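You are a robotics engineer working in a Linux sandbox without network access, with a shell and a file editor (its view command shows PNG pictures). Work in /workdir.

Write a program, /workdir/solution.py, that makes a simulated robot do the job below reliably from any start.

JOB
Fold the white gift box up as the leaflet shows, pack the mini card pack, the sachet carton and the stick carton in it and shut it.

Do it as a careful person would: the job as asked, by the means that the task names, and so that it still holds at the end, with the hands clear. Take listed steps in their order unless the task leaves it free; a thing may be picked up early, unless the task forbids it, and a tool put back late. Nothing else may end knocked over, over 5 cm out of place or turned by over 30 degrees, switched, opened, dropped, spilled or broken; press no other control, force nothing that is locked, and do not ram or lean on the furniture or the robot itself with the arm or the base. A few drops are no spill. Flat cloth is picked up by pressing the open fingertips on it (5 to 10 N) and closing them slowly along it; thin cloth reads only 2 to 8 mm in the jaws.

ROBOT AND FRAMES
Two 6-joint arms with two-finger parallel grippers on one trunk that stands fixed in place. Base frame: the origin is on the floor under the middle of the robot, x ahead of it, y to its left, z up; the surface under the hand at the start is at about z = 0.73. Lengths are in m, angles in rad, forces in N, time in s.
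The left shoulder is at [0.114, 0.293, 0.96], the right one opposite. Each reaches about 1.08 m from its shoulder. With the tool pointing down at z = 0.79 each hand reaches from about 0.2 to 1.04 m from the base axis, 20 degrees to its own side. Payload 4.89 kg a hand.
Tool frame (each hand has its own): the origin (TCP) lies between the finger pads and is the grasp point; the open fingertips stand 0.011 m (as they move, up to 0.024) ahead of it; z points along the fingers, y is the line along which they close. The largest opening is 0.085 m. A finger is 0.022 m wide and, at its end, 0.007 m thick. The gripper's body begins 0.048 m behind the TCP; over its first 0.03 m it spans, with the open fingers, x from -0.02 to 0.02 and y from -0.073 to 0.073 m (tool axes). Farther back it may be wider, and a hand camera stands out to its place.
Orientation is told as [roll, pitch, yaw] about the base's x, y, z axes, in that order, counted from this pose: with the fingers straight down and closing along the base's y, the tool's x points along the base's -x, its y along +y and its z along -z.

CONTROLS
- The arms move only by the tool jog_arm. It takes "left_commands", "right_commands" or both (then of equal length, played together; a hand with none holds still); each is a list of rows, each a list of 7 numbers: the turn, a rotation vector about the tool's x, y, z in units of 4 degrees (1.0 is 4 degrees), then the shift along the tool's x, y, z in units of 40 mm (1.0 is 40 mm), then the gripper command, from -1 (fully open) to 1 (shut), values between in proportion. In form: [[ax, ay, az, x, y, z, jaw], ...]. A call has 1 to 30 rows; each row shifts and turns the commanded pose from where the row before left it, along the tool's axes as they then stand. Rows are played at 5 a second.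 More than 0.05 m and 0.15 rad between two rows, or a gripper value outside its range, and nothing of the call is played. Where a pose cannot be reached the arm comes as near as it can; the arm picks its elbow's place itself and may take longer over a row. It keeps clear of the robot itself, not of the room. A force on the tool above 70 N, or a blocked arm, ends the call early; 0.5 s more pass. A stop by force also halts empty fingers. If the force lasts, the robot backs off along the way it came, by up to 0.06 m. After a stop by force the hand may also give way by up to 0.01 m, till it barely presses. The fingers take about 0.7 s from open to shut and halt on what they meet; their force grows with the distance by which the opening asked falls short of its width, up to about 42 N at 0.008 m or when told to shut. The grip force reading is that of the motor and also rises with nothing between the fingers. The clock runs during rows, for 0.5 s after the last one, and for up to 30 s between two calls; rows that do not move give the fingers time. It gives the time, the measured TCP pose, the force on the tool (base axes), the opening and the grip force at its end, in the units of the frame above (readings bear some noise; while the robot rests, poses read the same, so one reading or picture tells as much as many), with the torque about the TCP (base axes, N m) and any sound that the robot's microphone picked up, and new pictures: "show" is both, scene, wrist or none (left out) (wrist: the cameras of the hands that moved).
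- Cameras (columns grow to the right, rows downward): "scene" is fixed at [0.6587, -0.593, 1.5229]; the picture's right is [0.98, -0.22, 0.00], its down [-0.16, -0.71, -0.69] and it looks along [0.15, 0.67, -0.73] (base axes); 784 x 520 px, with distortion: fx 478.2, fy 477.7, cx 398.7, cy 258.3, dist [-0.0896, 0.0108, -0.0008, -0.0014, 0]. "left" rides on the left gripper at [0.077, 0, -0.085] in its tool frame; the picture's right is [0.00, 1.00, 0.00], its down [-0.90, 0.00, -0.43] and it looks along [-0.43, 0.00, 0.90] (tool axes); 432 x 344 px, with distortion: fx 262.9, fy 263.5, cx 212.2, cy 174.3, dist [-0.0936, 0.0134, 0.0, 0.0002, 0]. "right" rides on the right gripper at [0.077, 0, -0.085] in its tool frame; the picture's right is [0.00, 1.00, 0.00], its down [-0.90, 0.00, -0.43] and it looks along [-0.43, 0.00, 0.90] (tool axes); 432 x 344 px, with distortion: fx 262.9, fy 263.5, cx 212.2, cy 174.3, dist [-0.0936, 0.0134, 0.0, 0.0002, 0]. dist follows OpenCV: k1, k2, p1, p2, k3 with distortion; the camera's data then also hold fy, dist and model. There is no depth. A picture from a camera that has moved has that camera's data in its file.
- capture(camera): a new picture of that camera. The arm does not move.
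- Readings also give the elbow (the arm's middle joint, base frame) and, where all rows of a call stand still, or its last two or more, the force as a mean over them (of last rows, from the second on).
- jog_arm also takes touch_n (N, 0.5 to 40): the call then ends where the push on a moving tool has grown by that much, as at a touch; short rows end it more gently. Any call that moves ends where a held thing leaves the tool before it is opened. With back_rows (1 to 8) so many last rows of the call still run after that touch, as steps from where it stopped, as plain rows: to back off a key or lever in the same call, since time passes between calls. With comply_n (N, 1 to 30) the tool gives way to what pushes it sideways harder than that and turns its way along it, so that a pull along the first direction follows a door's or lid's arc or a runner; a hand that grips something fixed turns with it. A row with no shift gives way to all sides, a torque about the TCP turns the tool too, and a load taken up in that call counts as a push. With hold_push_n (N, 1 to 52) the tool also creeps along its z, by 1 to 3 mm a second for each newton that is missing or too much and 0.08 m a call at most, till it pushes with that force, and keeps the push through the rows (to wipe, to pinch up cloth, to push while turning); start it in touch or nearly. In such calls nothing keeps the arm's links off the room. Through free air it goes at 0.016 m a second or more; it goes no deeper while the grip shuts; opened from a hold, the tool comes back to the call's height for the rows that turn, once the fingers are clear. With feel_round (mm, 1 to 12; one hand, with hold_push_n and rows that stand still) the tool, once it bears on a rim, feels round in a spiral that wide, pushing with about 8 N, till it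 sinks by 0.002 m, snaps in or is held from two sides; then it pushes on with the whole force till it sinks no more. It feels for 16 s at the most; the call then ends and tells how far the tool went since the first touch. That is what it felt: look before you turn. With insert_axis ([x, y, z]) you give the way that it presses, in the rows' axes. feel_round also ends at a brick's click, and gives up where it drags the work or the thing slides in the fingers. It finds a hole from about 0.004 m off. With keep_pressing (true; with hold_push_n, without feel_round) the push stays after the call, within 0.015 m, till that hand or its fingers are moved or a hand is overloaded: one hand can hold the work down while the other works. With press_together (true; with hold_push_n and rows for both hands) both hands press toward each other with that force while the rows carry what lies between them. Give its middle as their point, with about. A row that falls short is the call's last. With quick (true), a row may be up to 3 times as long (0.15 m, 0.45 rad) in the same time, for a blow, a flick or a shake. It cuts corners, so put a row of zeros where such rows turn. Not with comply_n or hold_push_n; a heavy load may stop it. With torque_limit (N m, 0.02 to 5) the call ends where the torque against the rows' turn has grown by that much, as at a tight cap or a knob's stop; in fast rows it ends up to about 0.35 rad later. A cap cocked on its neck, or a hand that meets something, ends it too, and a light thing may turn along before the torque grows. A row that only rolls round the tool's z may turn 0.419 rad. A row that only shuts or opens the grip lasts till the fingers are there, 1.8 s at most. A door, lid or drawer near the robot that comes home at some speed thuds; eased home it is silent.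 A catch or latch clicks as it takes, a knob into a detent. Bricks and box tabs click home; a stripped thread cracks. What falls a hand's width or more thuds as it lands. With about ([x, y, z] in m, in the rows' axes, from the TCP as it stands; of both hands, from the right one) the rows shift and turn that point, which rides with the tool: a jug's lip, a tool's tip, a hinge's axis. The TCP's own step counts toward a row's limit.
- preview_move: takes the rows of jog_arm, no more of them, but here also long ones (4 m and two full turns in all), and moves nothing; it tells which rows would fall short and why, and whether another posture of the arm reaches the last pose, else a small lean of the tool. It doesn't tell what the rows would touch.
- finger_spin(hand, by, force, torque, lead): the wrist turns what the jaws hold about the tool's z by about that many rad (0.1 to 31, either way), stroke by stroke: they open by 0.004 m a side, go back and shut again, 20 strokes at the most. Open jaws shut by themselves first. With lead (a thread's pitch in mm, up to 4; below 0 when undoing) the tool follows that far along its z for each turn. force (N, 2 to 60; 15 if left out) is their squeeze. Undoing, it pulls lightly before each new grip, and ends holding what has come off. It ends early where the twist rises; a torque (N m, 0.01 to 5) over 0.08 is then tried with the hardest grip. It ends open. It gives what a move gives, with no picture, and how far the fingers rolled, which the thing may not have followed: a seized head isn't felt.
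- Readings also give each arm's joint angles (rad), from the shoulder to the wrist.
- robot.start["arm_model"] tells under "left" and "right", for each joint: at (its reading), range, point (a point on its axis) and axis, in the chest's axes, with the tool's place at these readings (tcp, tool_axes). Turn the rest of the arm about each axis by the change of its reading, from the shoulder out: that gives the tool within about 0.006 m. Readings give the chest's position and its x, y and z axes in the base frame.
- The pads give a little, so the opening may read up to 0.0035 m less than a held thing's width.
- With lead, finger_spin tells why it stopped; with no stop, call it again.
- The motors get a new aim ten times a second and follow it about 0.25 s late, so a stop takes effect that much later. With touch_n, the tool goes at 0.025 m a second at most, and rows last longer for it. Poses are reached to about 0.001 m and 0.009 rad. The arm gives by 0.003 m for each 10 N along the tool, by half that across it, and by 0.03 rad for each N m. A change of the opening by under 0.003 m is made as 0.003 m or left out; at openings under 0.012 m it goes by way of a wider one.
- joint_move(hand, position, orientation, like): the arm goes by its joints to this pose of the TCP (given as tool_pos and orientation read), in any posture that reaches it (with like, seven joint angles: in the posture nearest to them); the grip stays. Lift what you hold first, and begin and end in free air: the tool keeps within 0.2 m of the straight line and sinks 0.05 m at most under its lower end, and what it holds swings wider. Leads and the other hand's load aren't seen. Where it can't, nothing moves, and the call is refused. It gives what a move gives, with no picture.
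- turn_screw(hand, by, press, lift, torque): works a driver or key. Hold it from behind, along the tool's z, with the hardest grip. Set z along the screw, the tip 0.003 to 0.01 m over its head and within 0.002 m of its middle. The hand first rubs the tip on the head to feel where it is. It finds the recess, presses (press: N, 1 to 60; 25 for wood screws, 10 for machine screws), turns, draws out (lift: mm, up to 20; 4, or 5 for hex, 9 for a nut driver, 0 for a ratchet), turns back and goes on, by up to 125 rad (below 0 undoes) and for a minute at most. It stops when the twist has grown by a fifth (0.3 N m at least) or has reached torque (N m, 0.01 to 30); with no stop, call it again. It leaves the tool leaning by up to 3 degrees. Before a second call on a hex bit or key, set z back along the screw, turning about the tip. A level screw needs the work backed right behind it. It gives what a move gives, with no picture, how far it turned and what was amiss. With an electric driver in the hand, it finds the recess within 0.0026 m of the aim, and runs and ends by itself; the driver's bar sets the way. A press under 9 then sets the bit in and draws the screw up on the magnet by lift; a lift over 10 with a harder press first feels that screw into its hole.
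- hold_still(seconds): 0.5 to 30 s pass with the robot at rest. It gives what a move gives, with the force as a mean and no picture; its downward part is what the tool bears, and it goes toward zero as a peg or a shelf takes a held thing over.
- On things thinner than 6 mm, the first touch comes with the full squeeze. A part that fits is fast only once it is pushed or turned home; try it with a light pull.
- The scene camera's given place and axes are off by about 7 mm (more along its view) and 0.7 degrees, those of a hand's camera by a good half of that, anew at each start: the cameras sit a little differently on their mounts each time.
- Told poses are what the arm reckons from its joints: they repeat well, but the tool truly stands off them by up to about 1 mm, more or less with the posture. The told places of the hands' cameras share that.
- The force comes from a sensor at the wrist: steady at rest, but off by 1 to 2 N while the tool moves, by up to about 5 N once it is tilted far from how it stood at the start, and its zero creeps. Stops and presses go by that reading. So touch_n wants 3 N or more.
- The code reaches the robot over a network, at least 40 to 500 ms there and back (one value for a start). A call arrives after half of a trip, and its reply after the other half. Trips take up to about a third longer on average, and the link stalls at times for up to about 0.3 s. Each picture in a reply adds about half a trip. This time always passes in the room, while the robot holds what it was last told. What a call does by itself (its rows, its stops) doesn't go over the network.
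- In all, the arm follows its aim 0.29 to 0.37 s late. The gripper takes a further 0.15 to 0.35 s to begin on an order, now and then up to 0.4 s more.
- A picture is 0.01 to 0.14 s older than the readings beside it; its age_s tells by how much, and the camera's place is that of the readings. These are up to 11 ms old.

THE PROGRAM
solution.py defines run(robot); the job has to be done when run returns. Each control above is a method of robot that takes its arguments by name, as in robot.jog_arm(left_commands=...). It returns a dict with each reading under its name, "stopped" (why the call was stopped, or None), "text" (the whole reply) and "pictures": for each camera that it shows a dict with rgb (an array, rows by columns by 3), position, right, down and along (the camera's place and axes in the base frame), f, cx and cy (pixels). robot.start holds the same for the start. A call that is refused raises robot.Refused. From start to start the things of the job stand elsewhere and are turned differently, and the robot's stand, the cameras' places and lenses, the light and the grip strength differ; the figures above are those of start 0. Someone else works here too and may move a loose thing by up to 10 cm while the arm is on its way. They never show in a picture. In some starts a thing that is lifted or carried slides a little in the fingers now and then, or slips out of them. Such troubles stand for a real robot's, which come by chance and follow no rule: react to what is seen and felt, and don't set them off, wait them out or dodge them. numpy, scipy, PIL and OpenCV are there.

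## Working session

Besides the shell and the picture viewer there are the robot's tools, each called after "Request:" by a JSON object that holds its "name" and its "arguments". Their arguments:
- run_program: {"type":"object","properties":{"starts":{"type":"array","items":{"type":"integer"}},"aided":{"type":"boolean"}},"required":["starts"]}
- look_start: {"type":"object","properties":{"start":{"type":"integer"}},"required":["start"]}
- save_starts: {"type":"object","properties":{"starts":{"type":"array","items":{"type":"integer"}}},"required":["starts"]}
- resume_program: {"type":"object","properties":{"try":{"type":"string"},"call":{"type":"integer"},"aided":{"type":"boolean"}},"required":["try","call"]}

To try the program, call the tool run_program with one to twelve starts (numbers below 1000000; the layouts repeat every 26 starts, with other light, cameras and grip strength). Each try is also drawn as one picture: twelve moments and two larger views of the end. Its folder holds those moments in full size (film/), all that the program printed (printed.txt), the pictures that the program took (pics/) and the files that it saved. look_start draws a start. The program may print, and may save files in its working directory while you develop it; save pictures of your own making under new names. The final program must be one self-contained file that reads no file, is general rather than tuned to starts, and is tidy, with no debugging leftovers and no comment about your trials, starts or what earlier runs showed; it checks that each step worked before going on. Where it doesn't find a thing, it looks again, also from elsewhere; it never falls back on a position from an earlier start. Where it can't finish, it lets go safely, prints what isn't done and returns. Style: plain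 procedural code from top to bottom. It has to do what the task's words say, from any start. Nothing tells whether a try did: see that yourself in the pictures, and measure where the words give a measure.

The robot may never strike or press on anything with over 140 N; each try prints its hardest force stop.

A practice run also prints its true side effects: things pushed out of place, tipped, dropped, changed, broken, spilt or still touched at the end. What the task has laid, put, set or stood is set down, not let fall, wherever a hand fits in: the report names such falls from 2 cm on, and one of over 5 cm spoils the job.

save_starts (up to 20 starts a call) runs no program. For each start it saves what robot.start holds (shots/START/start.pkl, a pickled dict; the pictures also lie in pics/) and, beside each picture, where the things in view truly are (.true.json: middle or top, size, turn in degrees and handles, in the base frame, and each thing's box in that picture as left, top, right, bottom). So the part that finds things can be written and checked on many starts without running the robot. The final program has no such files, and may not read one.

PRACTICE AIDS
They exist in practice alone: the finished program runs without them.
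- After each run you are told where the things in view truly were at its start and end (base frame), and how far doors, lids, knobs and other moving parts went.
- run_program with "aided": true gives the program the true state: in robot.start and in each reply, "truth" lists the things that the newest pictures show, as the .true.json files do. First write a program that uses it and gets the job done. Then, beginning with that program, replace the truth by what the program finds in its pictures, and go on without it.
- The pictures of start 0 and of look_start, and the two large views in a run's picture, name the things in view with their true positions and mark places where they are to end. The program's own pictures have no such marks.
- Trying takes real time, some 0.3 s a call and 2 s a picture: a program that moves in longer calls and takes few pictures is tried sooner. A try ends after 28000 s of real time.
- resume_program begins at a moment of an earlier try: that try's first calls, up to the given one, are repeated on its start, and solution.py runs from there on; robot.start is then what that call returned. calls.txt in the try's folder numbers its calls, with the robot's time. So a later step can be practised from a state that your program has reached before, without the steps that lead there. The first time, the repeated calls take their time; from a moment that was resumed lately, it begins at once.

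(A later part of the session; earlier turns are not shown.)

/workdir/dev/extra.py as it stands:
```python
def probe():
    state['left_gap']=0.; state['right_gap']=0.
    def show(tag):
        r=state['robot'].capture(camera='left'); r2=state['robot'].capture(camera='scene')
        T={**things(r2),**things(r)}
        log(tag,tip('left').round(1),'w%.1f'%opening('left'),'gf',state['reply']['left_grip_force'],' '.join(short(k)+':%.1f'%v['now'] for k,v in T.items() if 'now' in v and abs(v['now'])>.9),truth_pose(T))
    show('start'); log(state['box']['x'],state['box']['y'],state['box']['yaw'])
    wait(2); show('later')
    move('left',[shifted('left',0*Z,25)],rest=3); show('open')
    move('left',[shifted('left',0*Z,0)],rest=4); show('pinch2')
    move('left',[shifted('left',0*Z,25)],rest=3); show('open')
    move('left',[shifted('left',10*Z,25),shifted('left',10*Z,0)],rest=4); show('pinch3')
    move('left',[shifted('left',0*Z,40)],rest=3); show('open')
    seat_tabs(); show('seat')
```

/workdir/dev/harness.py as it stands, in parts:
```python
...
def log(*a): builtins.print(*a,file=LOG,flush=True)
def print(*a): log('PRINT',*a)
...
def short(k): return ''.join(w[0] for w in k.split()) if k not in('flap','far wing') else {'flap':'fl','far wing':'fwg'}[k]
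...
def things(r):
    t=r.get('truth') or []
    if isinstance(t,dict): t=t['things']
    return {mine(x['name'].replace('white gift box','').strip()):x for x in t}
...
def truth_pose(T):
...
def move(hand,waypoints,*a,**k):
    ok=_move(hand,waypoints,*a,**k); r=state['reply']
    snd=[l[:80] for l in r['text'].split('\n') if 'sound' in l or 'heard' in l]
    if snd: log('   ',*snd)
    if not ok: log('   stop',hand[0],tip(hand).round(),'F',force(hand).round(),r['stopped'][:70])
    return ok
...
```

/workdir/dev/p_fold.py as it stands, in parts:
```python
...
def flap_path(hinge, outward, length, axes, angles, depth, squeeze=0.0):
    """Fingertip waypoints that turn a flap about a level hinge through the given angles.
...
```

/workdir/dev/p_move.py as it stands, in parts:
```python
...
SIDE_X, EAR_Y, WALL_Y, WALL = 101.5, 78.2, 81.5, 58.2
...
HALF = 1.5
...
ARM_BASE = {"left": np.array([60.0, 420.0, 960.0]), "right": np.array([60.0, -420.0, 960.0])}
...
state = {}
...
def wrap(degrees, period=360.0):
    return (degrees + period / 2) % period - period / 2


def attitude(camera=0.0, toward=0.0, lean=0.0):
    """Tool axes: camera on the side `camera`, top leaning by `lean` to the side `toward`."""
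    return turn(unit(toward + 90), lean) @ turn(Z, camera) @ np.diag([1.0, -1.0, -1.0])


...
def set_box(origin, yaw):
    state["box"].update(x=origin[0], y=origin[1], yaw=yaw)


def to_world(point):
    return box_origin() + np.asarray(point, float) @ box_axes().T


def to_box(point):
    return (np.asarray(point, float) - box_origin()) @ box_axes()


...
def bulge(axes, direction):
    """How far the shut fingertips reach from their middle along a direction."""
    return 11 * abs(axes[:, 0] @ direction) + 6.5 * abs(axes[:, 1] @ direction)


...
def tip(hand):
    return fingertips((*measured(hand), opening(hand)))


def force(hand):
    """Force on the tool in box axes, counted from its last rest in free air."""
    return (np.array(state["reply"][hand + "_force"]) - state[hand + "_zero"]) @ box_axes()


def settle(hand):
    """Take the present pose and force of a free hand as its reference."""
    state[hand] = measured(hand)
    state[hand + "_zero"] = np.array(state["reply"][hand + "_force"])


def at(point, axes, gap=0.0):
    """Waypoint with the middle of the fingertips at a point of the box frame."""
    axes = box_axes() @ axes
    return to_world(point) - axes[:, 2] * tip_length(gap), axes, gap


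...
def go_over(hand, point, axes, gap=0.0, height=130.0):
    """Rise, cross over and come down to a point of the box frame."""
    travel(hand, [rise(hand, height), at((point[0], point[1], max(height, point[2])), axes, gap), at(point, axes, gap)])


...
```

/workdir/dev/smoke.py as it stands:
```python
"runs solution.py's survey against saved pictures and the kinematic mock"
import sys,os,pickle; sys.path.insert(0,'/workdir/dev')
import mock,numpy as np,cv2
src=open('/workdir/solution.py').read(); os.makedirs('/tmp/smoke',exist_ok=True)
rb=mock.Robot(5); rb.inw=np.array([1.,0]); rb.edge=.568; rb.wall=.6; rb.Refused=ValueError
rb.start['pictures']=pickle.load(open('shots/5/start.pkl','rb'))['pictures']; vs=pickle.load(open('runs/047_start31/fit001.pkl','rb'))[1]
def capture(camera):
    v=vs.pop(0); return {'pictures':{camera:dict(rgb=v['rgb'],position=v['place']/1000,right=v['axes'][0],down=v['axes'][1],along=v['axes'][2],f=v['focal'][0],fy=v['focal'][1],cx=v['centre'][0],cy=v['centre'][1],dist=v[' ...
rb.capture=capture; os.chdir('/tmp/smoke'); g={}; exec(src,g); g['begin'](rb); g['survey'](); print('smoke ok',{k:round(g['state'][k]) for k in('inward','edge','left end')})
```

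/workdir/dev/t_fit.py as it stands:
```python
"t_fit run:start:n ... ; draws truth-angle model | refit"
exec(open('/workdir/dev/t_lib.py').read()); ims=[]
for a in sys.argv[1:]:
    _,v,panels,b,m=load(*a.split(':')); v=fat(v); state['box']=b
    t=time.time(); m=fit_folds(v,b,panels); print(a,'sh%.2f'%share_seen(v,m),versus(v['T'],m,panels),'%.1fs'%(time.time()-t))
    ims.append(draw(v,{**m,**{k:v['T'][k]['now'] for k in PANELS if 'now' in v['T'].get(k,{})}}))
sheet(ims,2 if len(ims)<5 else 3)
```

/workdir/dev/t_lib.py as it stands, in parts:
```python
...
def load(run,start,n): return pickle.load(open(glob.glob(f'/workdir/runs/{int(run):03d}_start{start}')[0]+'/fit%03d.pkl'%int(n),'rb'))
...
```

Request:
{"name": "resume_program", "arguments": {"try": "051_start51", "call": 123, "aided": true}}

```text
start 51: the program ran to its end; ended at 440 s after 23 calls; force stops 0; side effects: game mat was pushed out of place; ply bench is still touched; gift box front is still touched; gift box roll is still touched; gift box inner is still touched; gift box right side is still touched; picture: runs/052_start51/film.png
truly, at the start (base frame, m): white gift box middle [0.771, -0.003, 0.731], turned -176.0 degrees; mini card pack middle [0.832, 0.352, 0.742], turned 89.0 degrees; white gift box inside top [0.771, -0.005, 0.733], turned -176.0 degrees; sachet carton middle [0.752, 0.354, 0.742], turned 88.0 degrees; stick carton middle [0.899, 0.35, 0.742], turned 90.0 degrees; white gift box right back ear middle [0.647, -0.119, 0.731], turned to 0.0 degrees (shut 90.0, open 0.0); white gift box right side middle [0.64, -0.012, 0.731], turned to 0.0 degrees (shut 90.0, open 0.0); white gift box back wall middle [0.778, -0.114, 0.731], turned to -0.0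 degrees (shut 90.0, open 0.0); white gift box right lid wing middle [0.665, -0.23, 0.731], turned to 0.0 degrees (shut 90.0, open 0.0); white gift box right front ear middle [0.634, 0.096, 0.731], turned to -0.0 degrees (shut 90.0, open 0.0); white gift box lid middle [0.784, -0.219, 0.731], turned to 0.0 degrees (shut 90.0, open 0.0); white gift box front wall middle [0.764, 0.107, 0.731], turned to -0.0 degrees (shut 90.0, open 0.0); white gift box wall top middle [0.762, 0.139, 0.731], turned to -0.0 degrees (shut 90.0, open 0.0); white gift box inner wall middle [0.76, 0.171, 0.731], turned to -0.0 degrees (shut 90.0, open 0.0); white gift box left back ear middle [0.908, -0.103, 0.731], turned to 0.0 degrees (shut 90.0, open 0.0); white gift box left side middle [0.901, 0.005, 0.731], turned to 0.0 degrees (shut 90.0, open 0.0)
truly, at the end (base frame, m): white gift box middle [0.709, -0.051, 0.799], turned -105.0 degrees; mini card pack middle [0.832, 0.352, 0.742], turned 89.0 degrees; white gift box inside top [0.71, -0.052, 0.8], turned -105.0 degrees; sachet carton middle [0.752, 0.354, 0.742], turned 88.0 degrees; stick carton middle [0.899, 0.35, 0.742], turned 90.0 degrees; white gift box wall top middle [0.619, -0.036, 0.835], turned to 57.0 degrees (shut 90.0, open 0.0); white gift box inner wall middle [0.63, -0.033, 0.81], turned to 122.3 degrees (shut 90.0, open 0.0); white gift box front wall middle [0.625, -0.031, 0.805], turned to 90.5 degrees (shut 90.0, open 0.0); white gift box right side middle [0.675, -0.15, 0.803], turned to 91.6 degrees (shut 90.0, open 0.0); white gift box left side middle [0.725, 0.042, 0.849], turned to 88.3 degrees (shut 90.0, open 0.0); white gift box right back ear middle [0.769, -0.193, 0.828], turned to -24.8 degrees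 (shut 90.0, open 0.0); white gift box left back ear middle [0.791, -0.01, 0.864], turned to 87.2 degrees (shut 90.0, open 0.0); white gift box back wall middle [0.811, -0.084, 0.826], turned to -2.8 degrees (shut 90.0, open 0.0); white gift box right lid wing middle [0.884, -0.228, 0.821], turned to 1.4 degrees (shut 90.0, open 0.0); white gift box lid middle [0.91, -0.114, 0.846], turned to -1.8 degrees (shut 90.0, open 0.0); white gift box left lid wing middle [0.943, -0.003, 0.874], turned to 0.2 degrees (shut 90.0, open 0.0)
truly, parts that move: white gift box right back ear turns from 90 (shut) to 0 (open) degrees: 0 at the start, -43 to 157.9 on the way, -24.8 at the end; white gift box right side turns from 90 (shut) to 0 (open) degrees: 0 at the start, 0 to 150.7 on the way, 91.6 at the end; white gift box back wall turns from 90 (shut) to 0 (open) degrees: -0 at the start, -3 to 0.2 on the way, -2.8 at the end; white gift box right lid wing turns from 90 (shut) to 0 (open) degrees: 0 at the start, 0 to 1.4 on the way, 1.4 at the end; white gift box right front ear turns from 90 (shut) to 0 (open) degrees: -0 at the start, -43 to 156.1 on the way, 89.9 at the end; white gift box lid turns from 90 (shut) to 0 (open) degrees: 0 at the start, -1.8 to 0 on the way, -1.8 at the end; white gift box front wall turns from 90 (shut) to 0 (open) degrees: -0 at the start, -0 to 90.5 on the way, 90.5 at the end; white gift box wall top turns from 90 (shut) to 0 (open) degrees: -0 at the start, -0 to 97.6 on the way, 57 at the end
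```

```bash
cd /workdir; dev/last 1 . 300
```

```text
#### runs/052_start51
== probe t414 05:50:27 cpu1
start [27.8 -77.9 12] w13.2 gf 14.7 nfe:89.6 iw:107.2 fw:89.7 wt:69.6 fbe:88.4 fs:90.0 ns:90.0 ffe:89.6 nbe:93.9 (array([637., -120., 730]), np.float64(178.93932889945765))
636.7229208118436 -120.80182717681456 179.05147458022114
later [27.9 -79.5 12] w9.6 gf 21.3 nfe:89.6 iw:109.1 fw:90.0 wt:71.0 fbe:88.4 fs:90.0 ns:90.0 ffe:89.6 nbe:93.9 (array([637., -120., 730]), np.float64(178.93932889945765))
open [28.4 -78.8 12.5] w25.2 gf 0.0 nfe:89.6 iw:102.4 fw:89.7 wt:76.7 fbe:88.4 fs:89.9 ns:89.9 ffe:89.6 nbe:93.9 (array([637., -120., 730]), np.float64(178.93932889945765))
pinch2 [27.8 -79.5 11.7] w9.6 gf 20.8 nfe:89.6 iw:102.5 fw:89.9 wt:77.8 fbe:88.4 fs:89.7 ns:89.9 ffe:89.6 nbe:93.9 (array([637 , -120.3, 730]), np.float64(178.9441748501544))
open [28.4 -79.5 12.4] w25.6 gf 0.0 nfe:89.6 iw:101.0 fw:89.6 wt:78.1 fbe:88.4 fs:89.6 ns:89.9 ffe:89.6 nbe:93.9 (array([637 , -120.3, 730]), np.float64(178.9441748501544))
pinch3 [31.9 -79.4 20.8] w9.6 gf 20.7 nfe:89.6 iw:101.7 fw:89.7 wt:78.6 fbe:88.4 fs:89.6 ns:89.9 nbe:93.9 ffe:89.6 (array([637 , -120.3, 730]), np.float64(178.9441748501544))
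open [31.9 -79.5 22.7] w40.4 gf 0.1 nfe:89.6 iw:100.4 fw:89.6 wt:78.8 fbe:88.4 fs:89.6 ns:89.9 nbe:93.9 ffe:89.6 (array([637 , -120.3, 730]), np.float64(178.9441748501544))
 heard: click, click
 MISS ['run', 'probe', 'seat_tabs'] [25 -76 76] got [11 -92 85] 11 q [32 38 0 92 144 103 40]
FAIL Unfinished('the left hand did not reach its place') ['probe:1465', 'seat_tabs:1025', 'travel:1435', 'travel:234']
left [11.2 -92.4 85] e [0 0 0] F [0 0 0] q [32 38 0 92 144 103 40]
right [-28.7 44.7 1.4] e [15.9 47.3 -235] F [22.1 26.8 25.5] q [8 40 0 97 136 82 -79]
time: 438.9
wt:57 iw:122 fw:90 ns:92 fs:88 nbe:-25 fbe:87 bw:-3 nw:1 l:-2
```

```bash
cd /workdir; rm dev/extra.py; f(){ cat runs/$1/log.txt | sed 's/  */ /g; s/\[ /[/g; s/ \]/]/g; s/\. / /g; s/\.\]/]/g; s/ stopped in row/ row/; s/(\(left\|right\) hand): the force on the tool//' | sed -n "/== $2/,/== $3/p" | cut -c1-150; }; f 051_start30 pack shut_box | head -70; echo; f 051_start66 survey fold_ears; cat dev/t_all.py
```

```text
== pack t637 05:41:45 cpu13
 item16 mini s [-54 -335] r10.4 err [-24 -2] -4 z742
 item17 sach s [-112 -401] r8.8 err [-15.8 -0.8] -3 z742
 item18 stic s [-24 -302] r1.0 err [-1.1 -1.4] -2 z742
 fit19 t643 moved [-0 -0] 0.0 sh0.94 err [0.7 0.4] -0.4
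 item20 stic r [-24 -303] r0.5 err [-0.9 0.2] -0 z742
 item21 stic r [-23 -303] r0.4 err [-1.2 0.2] -0 z742
grasp r t658 [-23 -303 7] e [0.7 -0.3 -0.1] F [-0 0 0] w25.5 
PRINT Trouble: the item slipped out of the fingers
 fit22 t668 moved [-0.1 -0.1] -0.0 sh0.95 err [0.6 0.3] -0.4
 item23 stic r [-1 17] r0.5 err [-1.7 0.4] -0 z741
 item24 stic r [-0 17] r0.4 err [-2.1 1] -0 z741
 fit25 t677 moved [-0.2 0.2] -0.0 sh0.95 err [0.5 0.5] -0.4
 item26 mini r [-68 -353] r0.5 err [-0.9 0] -0 z742
 fit27 t699 moved [0.1 -0.1] 0.0 sh0.94 err [0.5 0.4] -0.4
 item28 mini r [-41 -324] r0.5 err [-1.6 0.1] 0 z742
 item29 mini r [-40 -323] r0.5 err [-2.4 0.5] 0 z742
grasp r t715 [-40 -324 9] e [0.6 -0.1 1.4] F [0 -0 2] w51.9 
 stop r [-46 -4 24] F [0 -1 2] row 17  changed by as mu
 stop r [-46 -4 23] F [-0 -1 2] row 3  changed by as muc
set r t726 [-46 -4 23] e [0 0 0] F [-0 -1 2] w51.9 
 fit30 t730 moved [0.3 -0] -0.0 sh0.95 err [0.8 0.4] -0.5
 item31 mini r [-45 -7] r1.3 err [0.4 1.8] -5 z754
 item32 mini r [-44 -9] r1.9 err [0.8 3.3] -7 z754
 fit33 t739 moved [-0 0.1] 0.1 sh0.95 err [0.8 0.5] -0.4
 item34 sach r [-122 -413] r0.7 err [-0.7 0.4] -0 z742
 stop r [-149 -442 20] F [-0 -1 0] row 6  changed by as muc
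 fit35 t758 moved [-0.2 -0.4] -0.0 sh0.94 err [0.5 0.1] -0.4
 item36 sach r [-122 -412] r0.7 err [-0.4 0.3] -0 z742
 stop r [-148 -442 20] F [-1 -0 0] row 6  changed by as muc
 fit37 t778 moved [0.1 0.2] 0.0 sh0.94 err [0.7 0.3] -0.4
 item38 sach r [-122 -412] r0.7 err [-0.5 0.2] 0 z742
 stop r [-149 -441 20] F [-1 -1 1] row 6  changed by as muc
 fit39 t798 moved [-0 -0.1] -0.0 sh0.94 err [0.6 0.2] -0.4
 item40 sach r [-121 -412] r0.7 err [-0.9 0.3] 0 z742
 stop r [-148 -441 19] F [0 -0 -1] row 6  changed by as muc
 fit41 t817 moved [0 0] 0.0 sh0.94 err [0.7 0.2] -0.4
 item42 sach r [-121 -411] r0.8 err [-0.7 0.5] -0 z742
 stop r [-148 -440 20] F [-1 -0 1] row 5  changed by as muc
 fit43 t837 moved [0.1 0.2] -0.0 sh0.96 err [0.8 0.4] -0.4
 item44 sach r [-120 -411] r0.8 err [-0.3 0.3] -0 z742
 stop r [-147 -440 19] F [-0 -0 0] row 6  changed by as muc
 fit45 t856 moved [-0.1 0] 0.0 sh0.95 err [0.7 0.4] -0.4
 item46 sach r [-120 -410] r0.7 err [-1.3 0.3] 0 z742
 stop r [-147 -439 20] F [0 0 -0] row 5  changed by as muc
 fit47 t876 moved [-0.2 -0] 0.0 sh0.95 err [0.5 0.4] -0.4
 item48 sach r [-119 -409] r0.8 err [-1.3 0.1] 0 z742
 stop r [-146 -438 20] F [-0 -0 1] row 6  changed by as muc
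 fit49 t896 moved [0.1 -0.2] -0.0 sh0.95 err [0.6 0.3] -0.4
 item50 sach r [-119 -409] r0.7 err [-0.6 0.4] 0 z742
 stop r [-145 -438 20] F [-0 0 0] row 5  changed by as muc
 fit51 t916 moved [0 0.4] -0.0 sh0.94 err [0.6 0.7] -0.4
 item52 sach r [-118 -409] r0.7 err [-1.3 0.4] 0 z742
 stop r [-145 -438 20] F [0 -0 0] row 6  changed by as muc
 fit53 t937 moved [0.1 -0.4] 0.0 sh0.96 err [0.7 0.3] -0.4
 item54 sach r [-118 -408] r0.8 err [-0.6 0.1] 0 z742
 stop r [-145 -438 19] F [-1 0 1] row 6  changed by as muc
 fit55 t956 moved [-0 -0] 0.0 sh0.95 err [0.7 0.3] -0.4
 item56 sach r [-118 -408] r0.7 err [-0.6 0.3] -0 z742
 stop r [-145 -437 19] F [-0 -0 -1] row 6  changed by as muc
FAIL Unfinished('the sachet carton could not be packed') ['pack:1201', 'pack_item:1188']
left [574.3 -11.9 205.7] e [-0.1 -0.2 0.1] F [-0.4 0.2 0.1] q [40 -13 0 129 116 90 -20]
right [-143.8 -434.6 64] e [-0.1 0.1 -0.2] F [0 0 -0.1] q [8 80 0 22 138 85 -82]
time: 970.3
fw:90 wt:87 fs:90

== survey t0 05:35:54 cpu0
 first [0.98, 0.99]
 survey1 [733.7 148.6] 191 [0.98, 0.95, 0.89, 0.88] err [0.7 0.6] 0.0
 edge [89.17, 360.07, 567.86]
 end [691.67]
== fold_sides t20 05:36:16 cpu7
 station [100.0, 120.0]
 fit2 t33 moved [2.2 -21.7] 4.9 sh0.94 err [1 0.8] -0.0
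 station [100.0, 120.0]
 fit3 t44 moved [7.3 -6.6] 4.6 sh0.93 err [1.5 0.5] 0.0
 station [100.0, 120.0]
 stop r [-88 16 50] F [-2 -1 3] row 21  passed its limit
 fit4 t98 moved [2.2 1.2] -1.0 sh0.92 err [1.4 0.1] -0.1 fs:67/67 ffe:5/0 fbe:4/0
 AMISS ['far side']
 fit5 t148 moved [-0.1 -0.2] -0.2 sh0.92 err [1.7 0.4] -0.1 fs:91/91 ffe:-30/-31 fbe:-31/-31
 station [60.0, 120.0]
 fit6 t166 moved [1.2 -0.3] -0.0 sh0.92 err [1 0.2] -0.0
 fit7 t207 moved [-3.3 0.2] -0.6 sh0.79 err [1.1 -0] -0.1 ns:87/87 nfe:-18/-17 nbe:-17/-17
== fold_ears t209 05:37:52 cpu9
"t_all run [start]: refit every saved fit, starting from truth for unnamed panels"
exec(open('/workdir/dev/t_lib.py').read())
for d in sorted(glob.glob(f'/workdir/runs/{int(sys.argv[1]):03d}_start'+(sys.argv[2] if len(sys.argv)>2 else '*'))):
    out=[]
    for f in sorted(glob.glob(d+'/fit*.pkl')):
        a=pickle.load(open(f,'rb'))
        if a[0]!='fit': continue
        _,v,panels,b,m=a; v=fat(v); T=v['T']
        b={**b,**{k:T[k]['now'] for k in PANELS if k not in panels and 'now' in T.get(k,{}) and k not in('wall top','inner wall')}}; state['box']=b
        m=fit_folds(v,b,panels); p=truth_pose(T)
        e=np.linalg.norm((m['x'],m['y'],730)-p[0]) if p else 0
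        bad=' '.join('%s:%.0f/%.0f'%(short(k),m[k],T[k]['now']) for k in PANELS if 'now' in T.get(k,{}) and abs(T[k]['now']-m[k])>2.5)
        out.append(f"{int(f[-7:-4])}:{share_seen(v,m):.2f},{e:.1f} {bad}".strip())
    print(d[-8:],' | '.join(out))
```

```bash
cd /workdir; python dev/t_fit.py 51:51:6 51:51:38
```

```text
51:51:6 sh0.77 err [-0.3 -0. ] 0.0 ns:106/77 nbe:82/90 fs:87/87 ffe:88/88 fbe:88/88 1.0s
51:51:38 sh0.66 err [ 1.8 -0.3] -0.0 fw:96/36 wt:86/56 iw:94/64 bw:12/50 l:109/52 fl:79/65 0.4s
```

View /workdir/dev/m1.png

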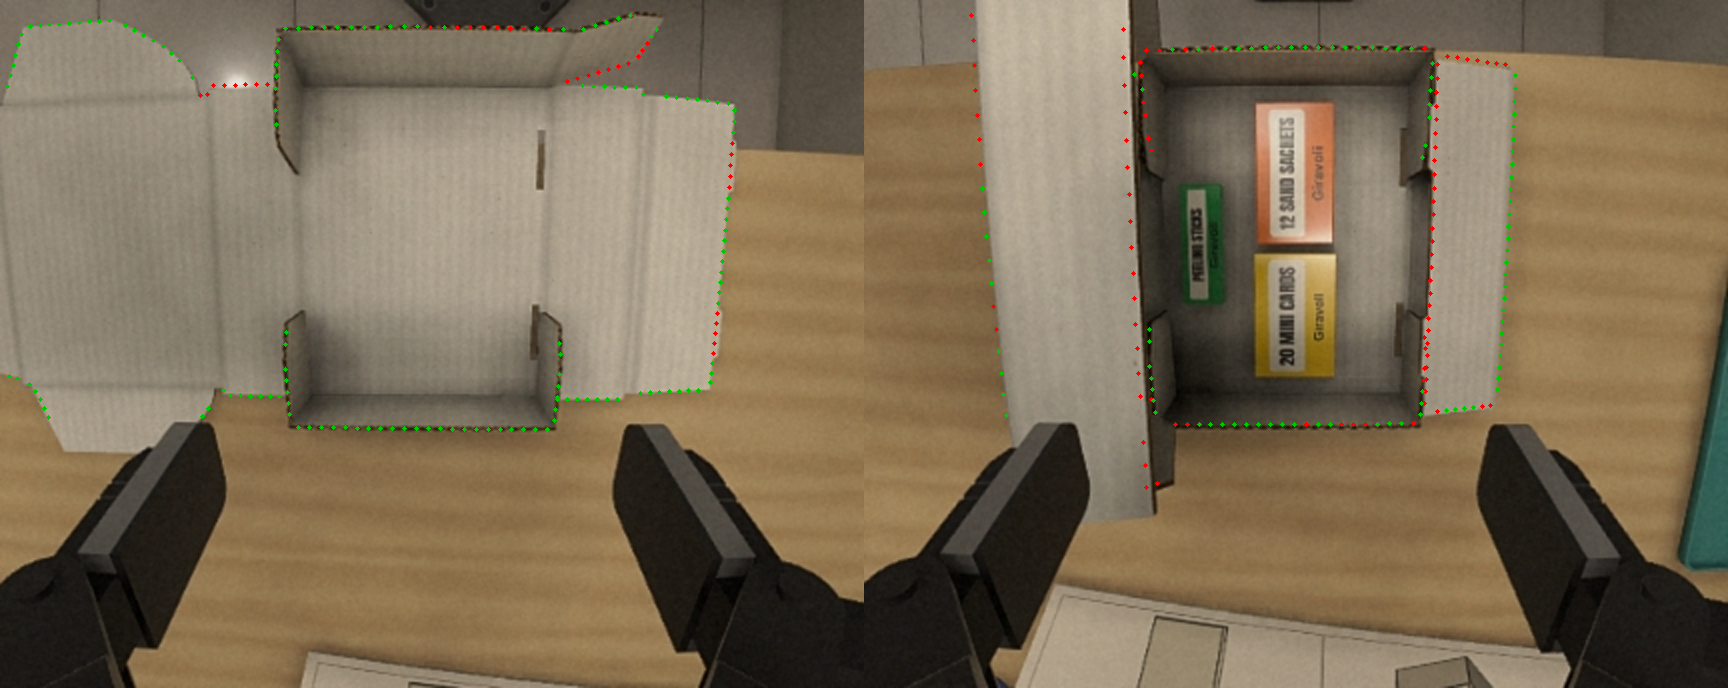

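```bash
cd /workdir; python - <<'E'
import pickle,cv2,numpy as np
ims=[]
for r,n in (('051_start30',34),('051_start30',31)):
    a=pickle.load(open(f'runs/{r}/fit{n:03d}.pkl','rb')); v=a[1]
    ims.append(cv2.resize(v['rgb'],None,fx=1.6,fy=1.6,interpolation=cv2.INTER_CUBIC))
cv2.imwrite('dev/m1.png',np.hstack(ims)[...,::-1])
E
f(){ cat runs/$1/log.txt | sed 's/  */ /g; s/\[ /[/g; s/ \]/]/g; s/\. / /g; s/\.\]/]/g; s/ stopped in row/ row/; s/(\(left\|right\) hand): the force on the tool//' | sed -n "/== $2/,/== $3/p" | cut -c1-130; }; f 051_start43 pack shut_box | grep -v "^ fit" | head -70;  f 051_start36 pack shut_box | grep -E "grasp|PRINT|stop|mini"
```

```text
== pack t580 05:41:04 cpu12
 item16 mini s [-127 -387] r9.7 err [1.1 -16.8] -15 z742
 item17 sach s [-105 -483] r2.2 err [-0.6 1.5] 1 z742
 item18 stic s [-143 -339] r1.6 err [-0.6 0.6] -4 z742
 survey19 [690.2 -33] 180 [0.92, 0.91] err [-0.2 -1] 0.5
 item21 sach l [-106 -482] r0.6 err [-0.3 1] -0 z742
 item22 sach l [-106 -482] r0.5 err [-0.6 0.8] -0 z742
 item24 sach l [-111 -462] r0.7 err [0.4 1.1] -1 z742
 item25 sach l [-110 -462] r0.9 err [-0 1] -1 z742
 stop l [-110 -463 23] F [0 -1 1] row 18  changed by as muc
grasp l t631 [-111 -462 21] e [-0.3 0.9 0.3] F [1 0 2] w43.2 
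PRINT Trouble: the sachet carton is not in the fingers
 item27 sach l [-111 -462] r0.8 err [0.3 0.9] -1 z742
 item28 sach l [-110 -462] r1.0 err [0 0.6] -1 z742
 stop l [-110 -462 23] F [1 -1 2] row 17  changed by as muc
grasp l t651 [-110 -462 21] e [0 0.3 0] F [-1 0 1] w43.2 
PRINT Trouble: the sachet carton is not in the fingers
 item30 sach l [-111 -463] r0.9 err [1.3 -0] -0 z742
 item31 sach l [-110 -463] r0.9 err [0.3 0.2] -0 z742
 stop l [-110 -463 19] F [-1 1 1] row 19  changed by as muc
 stop l [-111 -466 19] F [-0 -0 0] row 5 (left hand): the arm was blocked (forearm on somethin
 stop l [-111 -466 64] F [-0 0 0] row 3 (left hand): the arm was blocked; the commanded pose 
 MISS ['pack', 'pack_item', 'nudge'] [-111 -466 90] got [-111 -466 64] 0 q [-12 43 0 78 122 90 71]
PRINT Trouble: the left hand did not reach its place
 item33 sach l [-111 -463] r0.9 err [0.7 -0.1] -1 z742
 item34 sach l [-111 -463] r0.9 err [0.6 0.4] -0 z742
 stop l [-111 -464 22] F [0 -0 1] row 17  changed by as muc
grasp l t693 [-111 -464 22] e [0.1 0.2 1.2] F [0 1 2] w43.5 
PRINT Trouble: the sachet carton is not in the fingers
 item36 sach l [-111 -464] r0.6 err [0 0.6] -0 z742
 item37 sach l [-111 -464] r0.8 err [-0.5 0.9] -0 z742
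 stop l [-111 -464 22] F [-0 -1 1] row 17  changed by as muc
grasp l t712 [-111 -464 20] e [-0.3 0.3 -0.1] F [-1 -0 0] w43.2 
PRINT Trouble: the sachet carton is not in the fingers
 item39 sach l [-110 -467] r0.5 err [-0.1 0.3] -1 z742
 item40 sach l [-110 -468] r0.4 err [0.1 0.7] -0 z742
 stop l [-110 -466 19] F [1 0 1] row 19  changed by as muc
 stop l [-110 -466 20] F [1 -1 0] row 5 (left hand): the arm was blocked (forearm on somethin
 item42 sach l [-111 -467] r0.4 err [0.2 0.4] -0 z742
 item43 sach l [-110 -468] r0.5 err [-0 0.9] -0 z742
 stop l [-111 -467 18] F [0 -1 1] row 18  changed by as muc
grasp l t758 [-111 -467 17] e [0.1 0.2 0.1] F [0 -1 0] w43.2 
PRINT Trouble: the sachet carton is not in the fingers
 item45 sach l [-110 -471] r0.5 err [-0 0.6] -0 z742
 item46 sach l [-110 -471] r0.5 err [-0.5 0.7] -0 z742
grasp l t778 [-110 -471 12] e [-0.3 -0.3 1.3] F [0 -1 3] w48.1 
 stop l [43 -4 13] F [-0 0 0] row 19  changed by as muc
set l t788 [43 -4 13] e [0 0 0] F [-0 0 0] w48.1 
 item48 sach l [43 -5] r0.5 err [-0.6 0.9] 2 z741
 item49 sach l [44 -6] r0.6 err [-1 1.2] 1 z741
 item51 mini l [-127 -403] r0.5 err [0.4 0.6] 2 z742
 item52 mini l [-127 -404] r0.5 err [0.3 0.8] 2 z742
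grasp l t814 [-128 -403 7] e [-0.7 0.4 -0.7] F [0 0 1] w52.4 
 stop l [-44 -4 6] F [-0 1 1] row 19  changed by as muc
set l t823 [-44 -4 6] e [0 0 0] F [-0 1 1] w52.4 
 item54 mini l [-43 -5] r0.6 err [-0.6 0.8] 1 z741
 item55 mini l [-42 -5] r0.6 err [-1.1 0.8] 1 z741
 item57 stic l [-144 -339] r0.5 err [0.2 0.7] 1 z742
 item58 stic l [-144 -340] r0.4 err [-0.3 1] 2 z742
grasp l t848 [-144 -341 7] e [0.3 -1 -0.1] F [-0 -0 0] w25.7 
set l t858 [-1 53 7] e [-0.5 -1.5 1.6] F [-0 1 2] w25.7 
 item60 stic l [-0 52] r0.3 err [-0.1 0.2] 1 z741
 item61 stic l [1 52] r0.4 err [-1.1 0.6] 1 z741
== shut_box t870 05:43:17 cpu16
 item16 mini s [-166 -362] r2.8 err [-0.5 -1.1] 1 z742
grasp l t628 [-87 -380 9] e [0.3 -0.2 1.2] F [-0 -0 0] w47.2 
 item27 mini l [-165 -363] r0.4 err [-0.3 -0] 0 z742
 item28 mini l [-166 -364] r0.5 err [0.2 0.5] 1 z742
grasp l t666 [-166 -363 6] e [-0.3 0.3 -0.3] F [0 -0 2] w47.2 
PRINT Trouble: the mini card pack is not in the fingers
 item30 mini l [-85 -368] r1.2 err [-0.5 1.2] -1 z742
 item31 mini l [-86 -367] r0.4 err [0.3 0.5] -0 z742
grasp l t690 [-87 -367 8] e [-0.8 0.3 0.2] F [0 0 1] w52.5 
 item33 mini l [-43 -5] r0.4 err [-0.6 0.4] 1 z741
 item34 mini l [-43 -5] r0.5 err [-0.7 0.7] 1 z741
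grasp l t727 [-232 -351 8] e [0.2 -0.5 0.2] F [-0 -0 1] w25.7 
 stop l [1 53 8] F [-0 0 1] row 19  changed by as muc
```

View /workdir/dev/m1.png

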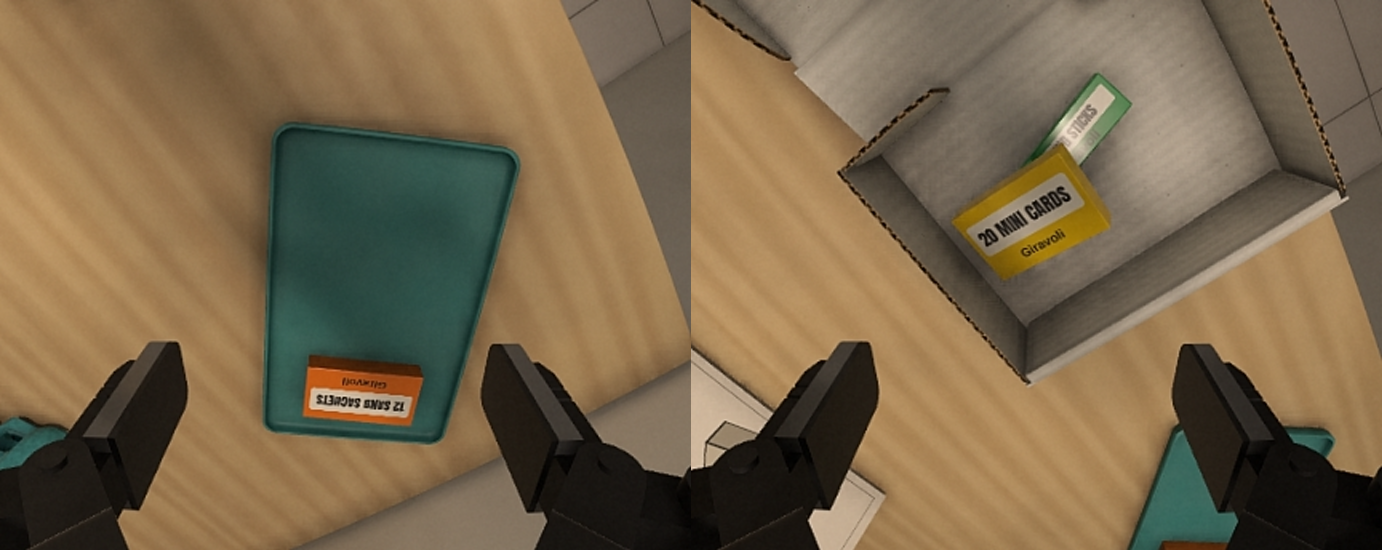

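```bash
cd /workdir; awk '$2>40 && $2<100' runs/051_start66/calls.txt | tr '\n' ';'; ls runs/051_start66/film | head -20; cat runs/051_start66/printed.txt | head; python - <<'E'
import json,glob
t=json.load(open(glob.glob('/workdir/shots/4/pics/*scene.true.json')[0]))
t=t['things'] if isinstance(t,dict) else t
for x in t: print(x['name'],x.get('centre',x.get('top')),x.get('size')) if 'gift' not in x['name'] else 0
E
```

```text
16 40.9 s jog_arm;17 43.8 s jog_arm;18 44.0 s capture;19 48.4 s jog_arm;20 53.9 s jog_arm;21 55.6 s jog_arm;22 57.3 s jog_arm;23 59.4 s jog_arm;24 60.9 s jog_arm;25 62.8 s jog_arm;26 64.0 s jog_arm;27 67.3 s jog_arm;28 68.7 s jog_arm;29 73.5 s jog_arm;30 80.3 s hold_still;31 82.6 s jog_arm;32 84.5 s jog_arm;33 86.0 s jog_arm;34 87.9 s jog_arm;35 94.4 s jog_arm;36 98.5 s jog_arm;37 98.7 s capture;00_0s.png
01_36s.png
02_59s.png
03_103s.png
04_156s.png
05_236s.png
06_310s.png
07_435s.png
08_608s.png
09_717s.png
10_800s.png
11_926s.png
mini card pack [0.95, -0.117, 0.742] [0.08, 0.052, 0.016]
sachet carton [1.03, -0.112, 0.742] [0.085, 0.048, 0.016]
stick carton [0.883, -0.121, 0.742] [0.075, 0.026, 0.016]
```

```bash
cd /workdir; cat > dev/extra.py <<'E'
def probe():
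    for h in ARM_BASE: settle(h); state[h+'_gap']=0.
    def show(tag,cam='right'):
        r=state['robot'].capture(camera=cam); T=things(r); p=truth_pose(T)
        log(tag,'R',tip('right').round(1),'F',force('right').round(),'L',tip('left').round(),force('left').round(),' '.join(short(k)+':%.0f'%v['now'] for k,v in T.items() if 'now' in v and abs(v['now'])>.9),p and (to_box(p[0]).round(1),round(wrap(p[1]-state['box']['yaw']),1)))
    a=pickle.load(open('/workdir/runs/051_start66/fit003.pkl','rb')) if False else None
    state['box'].update(BOX); set_box(to_world(0.85*(tip('left')-(35,-45,0))),state['box']['yaw'])
    show('start')
    axes=attitude(90,0,2); hinge=np.array([-SIDE_X,15,HALF]); outward=-X; length=WALL; goal=157
    t=tip('right'); radius=-t[0]-SIDE_X-bulge(axes,outward)-8; log('radius',radius)
    hinge=hinge+outward*(radius+4-length)
    angles = np.append(np.arange(14.0, goal, 6.0), goal)
    depth = np.interp(angles, [45, 85, 130], [0.2 * length, 0.28 * length, 0.34 * length])
    path=flap_path(hinge, outward, length, axes, angles, depth, np.interp(angles, [40, 70], [2.5, 1.0]))
    for i in range(0,len(path),2):
        ok=move('right',path[i:i+2],touch_n=30); show('a%.0f'%angles[min(i+1,len(path)-1)])
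        if not ok: show('stop','scene'); show('stop','left'); break
E
python - <<'E'
import pickle
a=pickle.load(open('/workdir/runs/051_start66/fit003.pkl','rb')); m=a[4]
open('/workdir/dev/extra.py','a').write('BOX=%r\n'%{k:float(m[k]) for k in('x','y','yaw')})
E
dev/mk probe 51 survey s=66; python dev/smoke.py
```

```text
resume 051_start66 ['8', '20.0', 's', 'hold_still']
smoke ok {'inward': 0, 'edge': 569, 'left end': 594}
```

Request:
{"name": "resume_program", "arguments": {"try": "051_start66", "call": 28, "aided": true}}

```text
start 66: the program ran to its end; ended at 92 s after 28 calls; force stops 0; side effects: gift box is still touched; gift box left side is still touched; picture: runs/053_start66/film.png
truly, at the start (base frame, m): white gift box middle [0.734, 0.149, 0.731], turned -169.0 degrees; mini card pack middle [0.688, 0.512, 0.742], turned -163.0 degrees; white gift box inside top [0.735, 0.148, 0.733], turned -169.0 degrees; sachet carton middle [0.711, 0.435, 0.742], turned -164.0 degrees; stick carton middle [0.669, 0.576, 0.742], turned -162.0 degrees; gift tray middle [0.692, 0.5, 0.736], turned -163.0 degrees; white gift box right side middle [0.606, 0.124, 0.731], turned to 0.0 degrees (shut 90.0, open 0.0); white gift box right back ear middle [0.628, 0.018, 0.731], turned to 0.0 degrees (shut 90.0, open 0.0); white gift box right front ear middle [0.585, 0.229, 0.731], turned to -0.0 degrees (shut 90.0, open 0.0); white gift box right lid wing middle [0.66, -0.089, 0.731], turned to 0.0 degrees (shut 90.0, open 0.0); white gift box inner wall middle [0.7, 0.321, 0.731], turned to -0.0 degrees (shut 90.0, open 0.0); white gift box wall top middle [0.706, 0.29, 0.731], turned to -0.0 degrees (shut 90.0, open 0.0); white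 gift box back wall middle [0.756, 0.041, 0.731], turned to -0.0 degrees (shut 90.0, open 0.0); white gift box front wall middle [0.713, 0.258, 0.731], turned to -0.0 degrees (shut 90.0, open 0.0); white gift box lid middle [0.777, -0.063, 0.731], turned to 0.0 degrees (shut 90.0, open 0.0)
truly, at the end (base frame, m): white gift box middle [0.661, -0.106, 0.731], turned -160.0 degrees; mini card pack middle [0.688, 0.512, 0.742], turned -163.0 degrees; white gift box inside top [0.662, -0.107, 0.733], turned -160.0 degrees; sachet carton middle [0.711, 0.435, 0.742], turned -164.0 degrees; stick carton middle [0.669, 0.576, 0.742], turned -162.0 degrees; white gift box left side middle [0.733, -0.079, 0.747], turned to 147.7 degrees (shut 90.0, open 0.0); white gift box front wall middle [0.623, -0.001, 0.731], turned to 0.0 degrees (shut 90.0, open 0.0); white gift box left back ear middle [0.776, -0.174, 0.759], turned to -30.1 degrees (shut 90.0, open 0.0); white gift box wall top middle [0.612, 0.029, 0.732], turned to -0.0 degrees (shut 90.0, open 0.0); white gift box right front ear middle [0.502, -0.049, 0.732], turned to -0.0 degrees (shut 90.0, open 0.0); white gift box right side middle [0.538, -0.15, 0.732], turned to 0.2 degrees (shut 90.0, open 0.0); white gift box left front ear middle [0.706, 0.021, 0.759], turned to -30.2 degrees (shut 90.0, open 0.0); white gift box inner wall middle [0.601, 0.059, 0.732], turned to 0.0 degrees (shut 90.0, open 0.0); white gift box back wall middle [0.699, -0.21, 0.731], turned to 0.0 degrees (shut 90.0, open 0.0); white gift box right back ear middle [0.575, -0.251, 0.732], turned to 0.2 degrees (shut 90.0, open 0.0); white gift box left lid wing middle [0.849, -0.271, 0.732], turned to 0.3 degrees (shut 90.0, open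 0.0)
truly, parts that move: white gift box right side turns from 90 (shut) to 0 (open) degrees: 0 at the start, 0 to 0.2 on the way, 0.2 at the end; white gift box right back ear turns from 90 (shut) to 0 (open) degrees: 0 at the start, 0 to 0.2 on the way, 0.2 at the end; white gift box right front ear turns from 90 (shut) to 0 (open) degrees: -0 at the start, -0 to -0 on the way, -0 at the end; white gift box right lid wing turns from 90 (shut) to 0 (open) degrees: 0 at the start, 0 to 0.3 on the way, 0.3 at the end; white gift box inner wall turns from 90 (shut) to 0 (open) degrees: -0 at the start, -0 to -0 on the way, 0 at the end; white gift box wall top turns from 90 (shut) to 0 (open) degrees: -0 at the start, -0 to -0 on the way, -0 at the end; white gift box back wall turns from 90 (shut) to 0 (open) degrees: -0 at the start, -0 to 0.1 on the way, 0 at the end; white gift box front wall turns from 90 (shut) to 0 (open) degrees: -0 at the start, -0 to -0 on the way, 0 at the end
```

```bash
cd /workdir; dev/last 1 . 300
```

```text
#### runs/053_start66
== probe t69 05:54:27 cpu0
start R [-170.7 15.1 3] F [0 0 0] L [35 -45 9] [0 0 0] fs:6 (array([-0.6, 0.5, 0]), np.float64(-0.5))
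radius 54.66564844309115
a20 R [-163.7 15.7 8.7] F [-7 1 -1] L [35 -45 9] [1 0 0] fs:11 (array([-0.2, 0.4, 0]), np.float64(-0.7))
a32 R [-159.3 15.4 21.1] F [-9 1 0] L [35 -45 9] [1 0 0] fs:24 (array([0.1, 0.4, 0]), np.float64(-0.7))
a44 R [-153 15.6 31.3] F [-9 0 1] L [35 -45 9] [1 0 0] fs:36 (array([0.1, 0.4, 0]), np.float64(-0.7))
a56 R [-144.6 15.7 40.1] F [-9 0 4] L [35 -45 9] [1 0 0] fs:48 (array([0.1, 0.4, 0]), np.float64(-0.7))
a68 R [-134.7 15.4 47] F [-7 2 9] L [36 -45 9] [1 1 -0] fs:61 (array([0.1, 0.4, 0]), np.float64(-0.7))
a80 R [-122.7 15.2 52] F [-6 -0 14] L [36 -45 9] [0 1 -0] fs:74 (array([0.1, 0.4, 0]), np.float64(-0.7))
a92 R [-110 15.2 53.6] F [-2 -1 18] L [36 -45 9] [0 1 -0] fs:88 (array([0.1, 0.4, 0]), np.float64(-0.7))
a104 R [-100.4 14.8 53.3] F [2 -1 21] L [36 -45 9] [0 1 -0] fs:98 (array([0.1, 0.4, 0]), np.float64(-0.7))
a116 R [-90.9 14.7 51] F [6 -2 22] L [36 -45 9] [-0 1 -1] fs:108 (array([0.1, 0.4, 0]), np.float64(-0.7))
a128 R [-80.3 14.7 45.1] F [13 -1 21] L [35 -45 8] [-0 -1 -1] fs:123 (array([0.1, 0.4, 0]), np.float64(-0.7))
a140 R [-77.2 15 30.8] F [-3 -1 1] L [35 -45 8] [1 -1 0] fs:137 fbe:-4 ffe:-4 (array([-0.2, 0.4, 0]), np.float64(-0.7))
a152 R [-73.6 14.7 26.8] F [-8 -1 5] L [35 -45 8] [1 -1 1] fs:144 fbe:-19 ffe:-19 (array([0.2, 0.6, 0]), np.float64(-0.8))
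a157 R [-71.5 14.8 24.4] F [-9 -1 8] L [35 -45 8] [1 -1 0] fs:147 fbe:-28 ffe:-28 (array([0.2, 0.6, 0]), np.float64(-0.8))
DONE t92 05:54:44
```

```bash
cd /workdir; grep -h -E "^prised" runs/0[345]*/log.txt | sed 's/  */ /g; s/\[ /[/g; s/ \]/]/g; s/\. / /g; s/\.\]/]/g; s/ \(wt\|iw\|fw\|[nf][fb]e\|ns\|fs\):\(8[4-9]\|9[0-4]\)\b//g' | cut -c1-110 | tail -14; cat > dev/extra.py <<'E'
def show(tag,cam='right',hand='right'):
    r=state['robot'].capture(camera=cam); T=things(r); p=truth_pose(T)
    log(tag,tip(hand).round(1),'F',force(hand).round(),' '.join(short(k)+':%.0f'%v['now'] for k,v in T.items() if 'now' in v and abs(v['now'])>.9))
def probe():
    for h in ARM_BASE: settle(h); state[h+'_gap']=0.
    state['box'].update(BOX); set_box(to_world(0.85*(tip('left')-(35,-45,0))),state['box']['yaw'])
    show('start')
    hand='right'; axes=attitude(90,0,2); hinge=np.array([-SIDE_X,15,HALF]); outward=-X; length=WALL; goal=157; lift=35
    half = bulge(axes, outward)
    foot = hinge * (1, 1, 0)
    go_over(hand, foot + outward * (length + half + 7) + 5 * Z, axes)
    move(hand, [at(foot + outward * (length + half + 7) - 2.5 * Z, axes)], step=4, rest=1); show('down')
    radius = length - 3
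    for _ in range(5):
        move(hand, [at(foot + outward * (radius + half) - 2.5 * Z, axes)], step=3, rest=1)
        push = force(hand) @ outward
        show('edge')
        if push > 7: break
        radius -= 2.5 if push < 3.5 else 1.5
    radius += (push - 10) / 2.8
    path = []
    for angle in np.radians(np.linspace(lift / 17, lift, 12)):
        radial = np.cos(angle) * outward + np.sin(angle) * Z
        path.append(at(foot + radial * radius + outward * half - 1.0 * Z, axes))
    for i in range(0,12,2): move(hand,path[i:i+2]); show('lift')
    move(hand, [at(foot + outward * (radius + half + 8) + 20 * Z, axes), at(foot + outward * (radius + half + 8) + 2 * Z, axes)]); show('back')
E
python - <<'E'
import pickle
a=pickle.load(open('/workdir/runs/051_start66/fit003.pkl','rb')); m=a[4]
open('/workdir/dev/extra.py','a').write('BOX=%r\n'%{k:float(m[k]) for k in('x','y','yaw')})
E
dev/mk probe 51 survey s=66; python dev/smoke.py
```

```text
prised r t507 [-144 229 26] e [-3.1 1.1 1.4] F [-9 3 1] w0.0 fwg:32 fl:77
prised r t71 [-156 16 31] e [-3.5 0.8 0.9] F [-10 1 0] w0.0 fs:33
prised r t437 [-11 341 25] e [-1.3 3.4 -0.3] F [-1 10 1] w0.0 fl:31
prised r t492 [-144 228 26] e [-3.1 0 1.2] F [-10 2 2] w0.0 fwg:33 fl:77
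prised r t72 [-155 16 31] e [-3.3 1 1.5] F [-9 3 0] w0.0 fs:33
prised r t65 [-155 16 31] e [-3.7 1.1 1.7] F [-10 2 1] w0.0 fs:33
prised r t447 [-12 340 26] e [-1.5 3.6 1] F [-3 9 1] w0.0 fl:32
prised r t503 [-144 229 26] e [-3.3 1.1 1.5] F [-9 2 0] w0.0 fwg:32 fl:77
prised r t69 [-156 16 31] e [-4.3 0.6 1.2] F [-10 0 2] w0.0 fs:33
prised r t435 [-10 340 26] e [-0.2 2.3 0.4] F [-2 9 1] w0.0 fl:32
prised r t488 [-144 229 26] e [-3.2 0.6 1.3] F [-9 3 1] w0.0 fwg:32 fl:77
prised r t72 [-155 17 31] e [-3.5 1.5 1.1] F [-8 2 0] w0.0 fs:32
prised r t446 [-11 339 26] e [-1.1 3.6 1.6] F [-2 10 2] w0.0 fl:32
prised r t503 [-144 229 26] e [-3.1 1.3 1.4] F [-9 1 0] w0.0 fwg:32 fl:79
resume 051_start66 ['8', '20.0', 's', 'hold_still']
smoke ok {'inward': 0, 'edge': 569, 'left end': 594}
```

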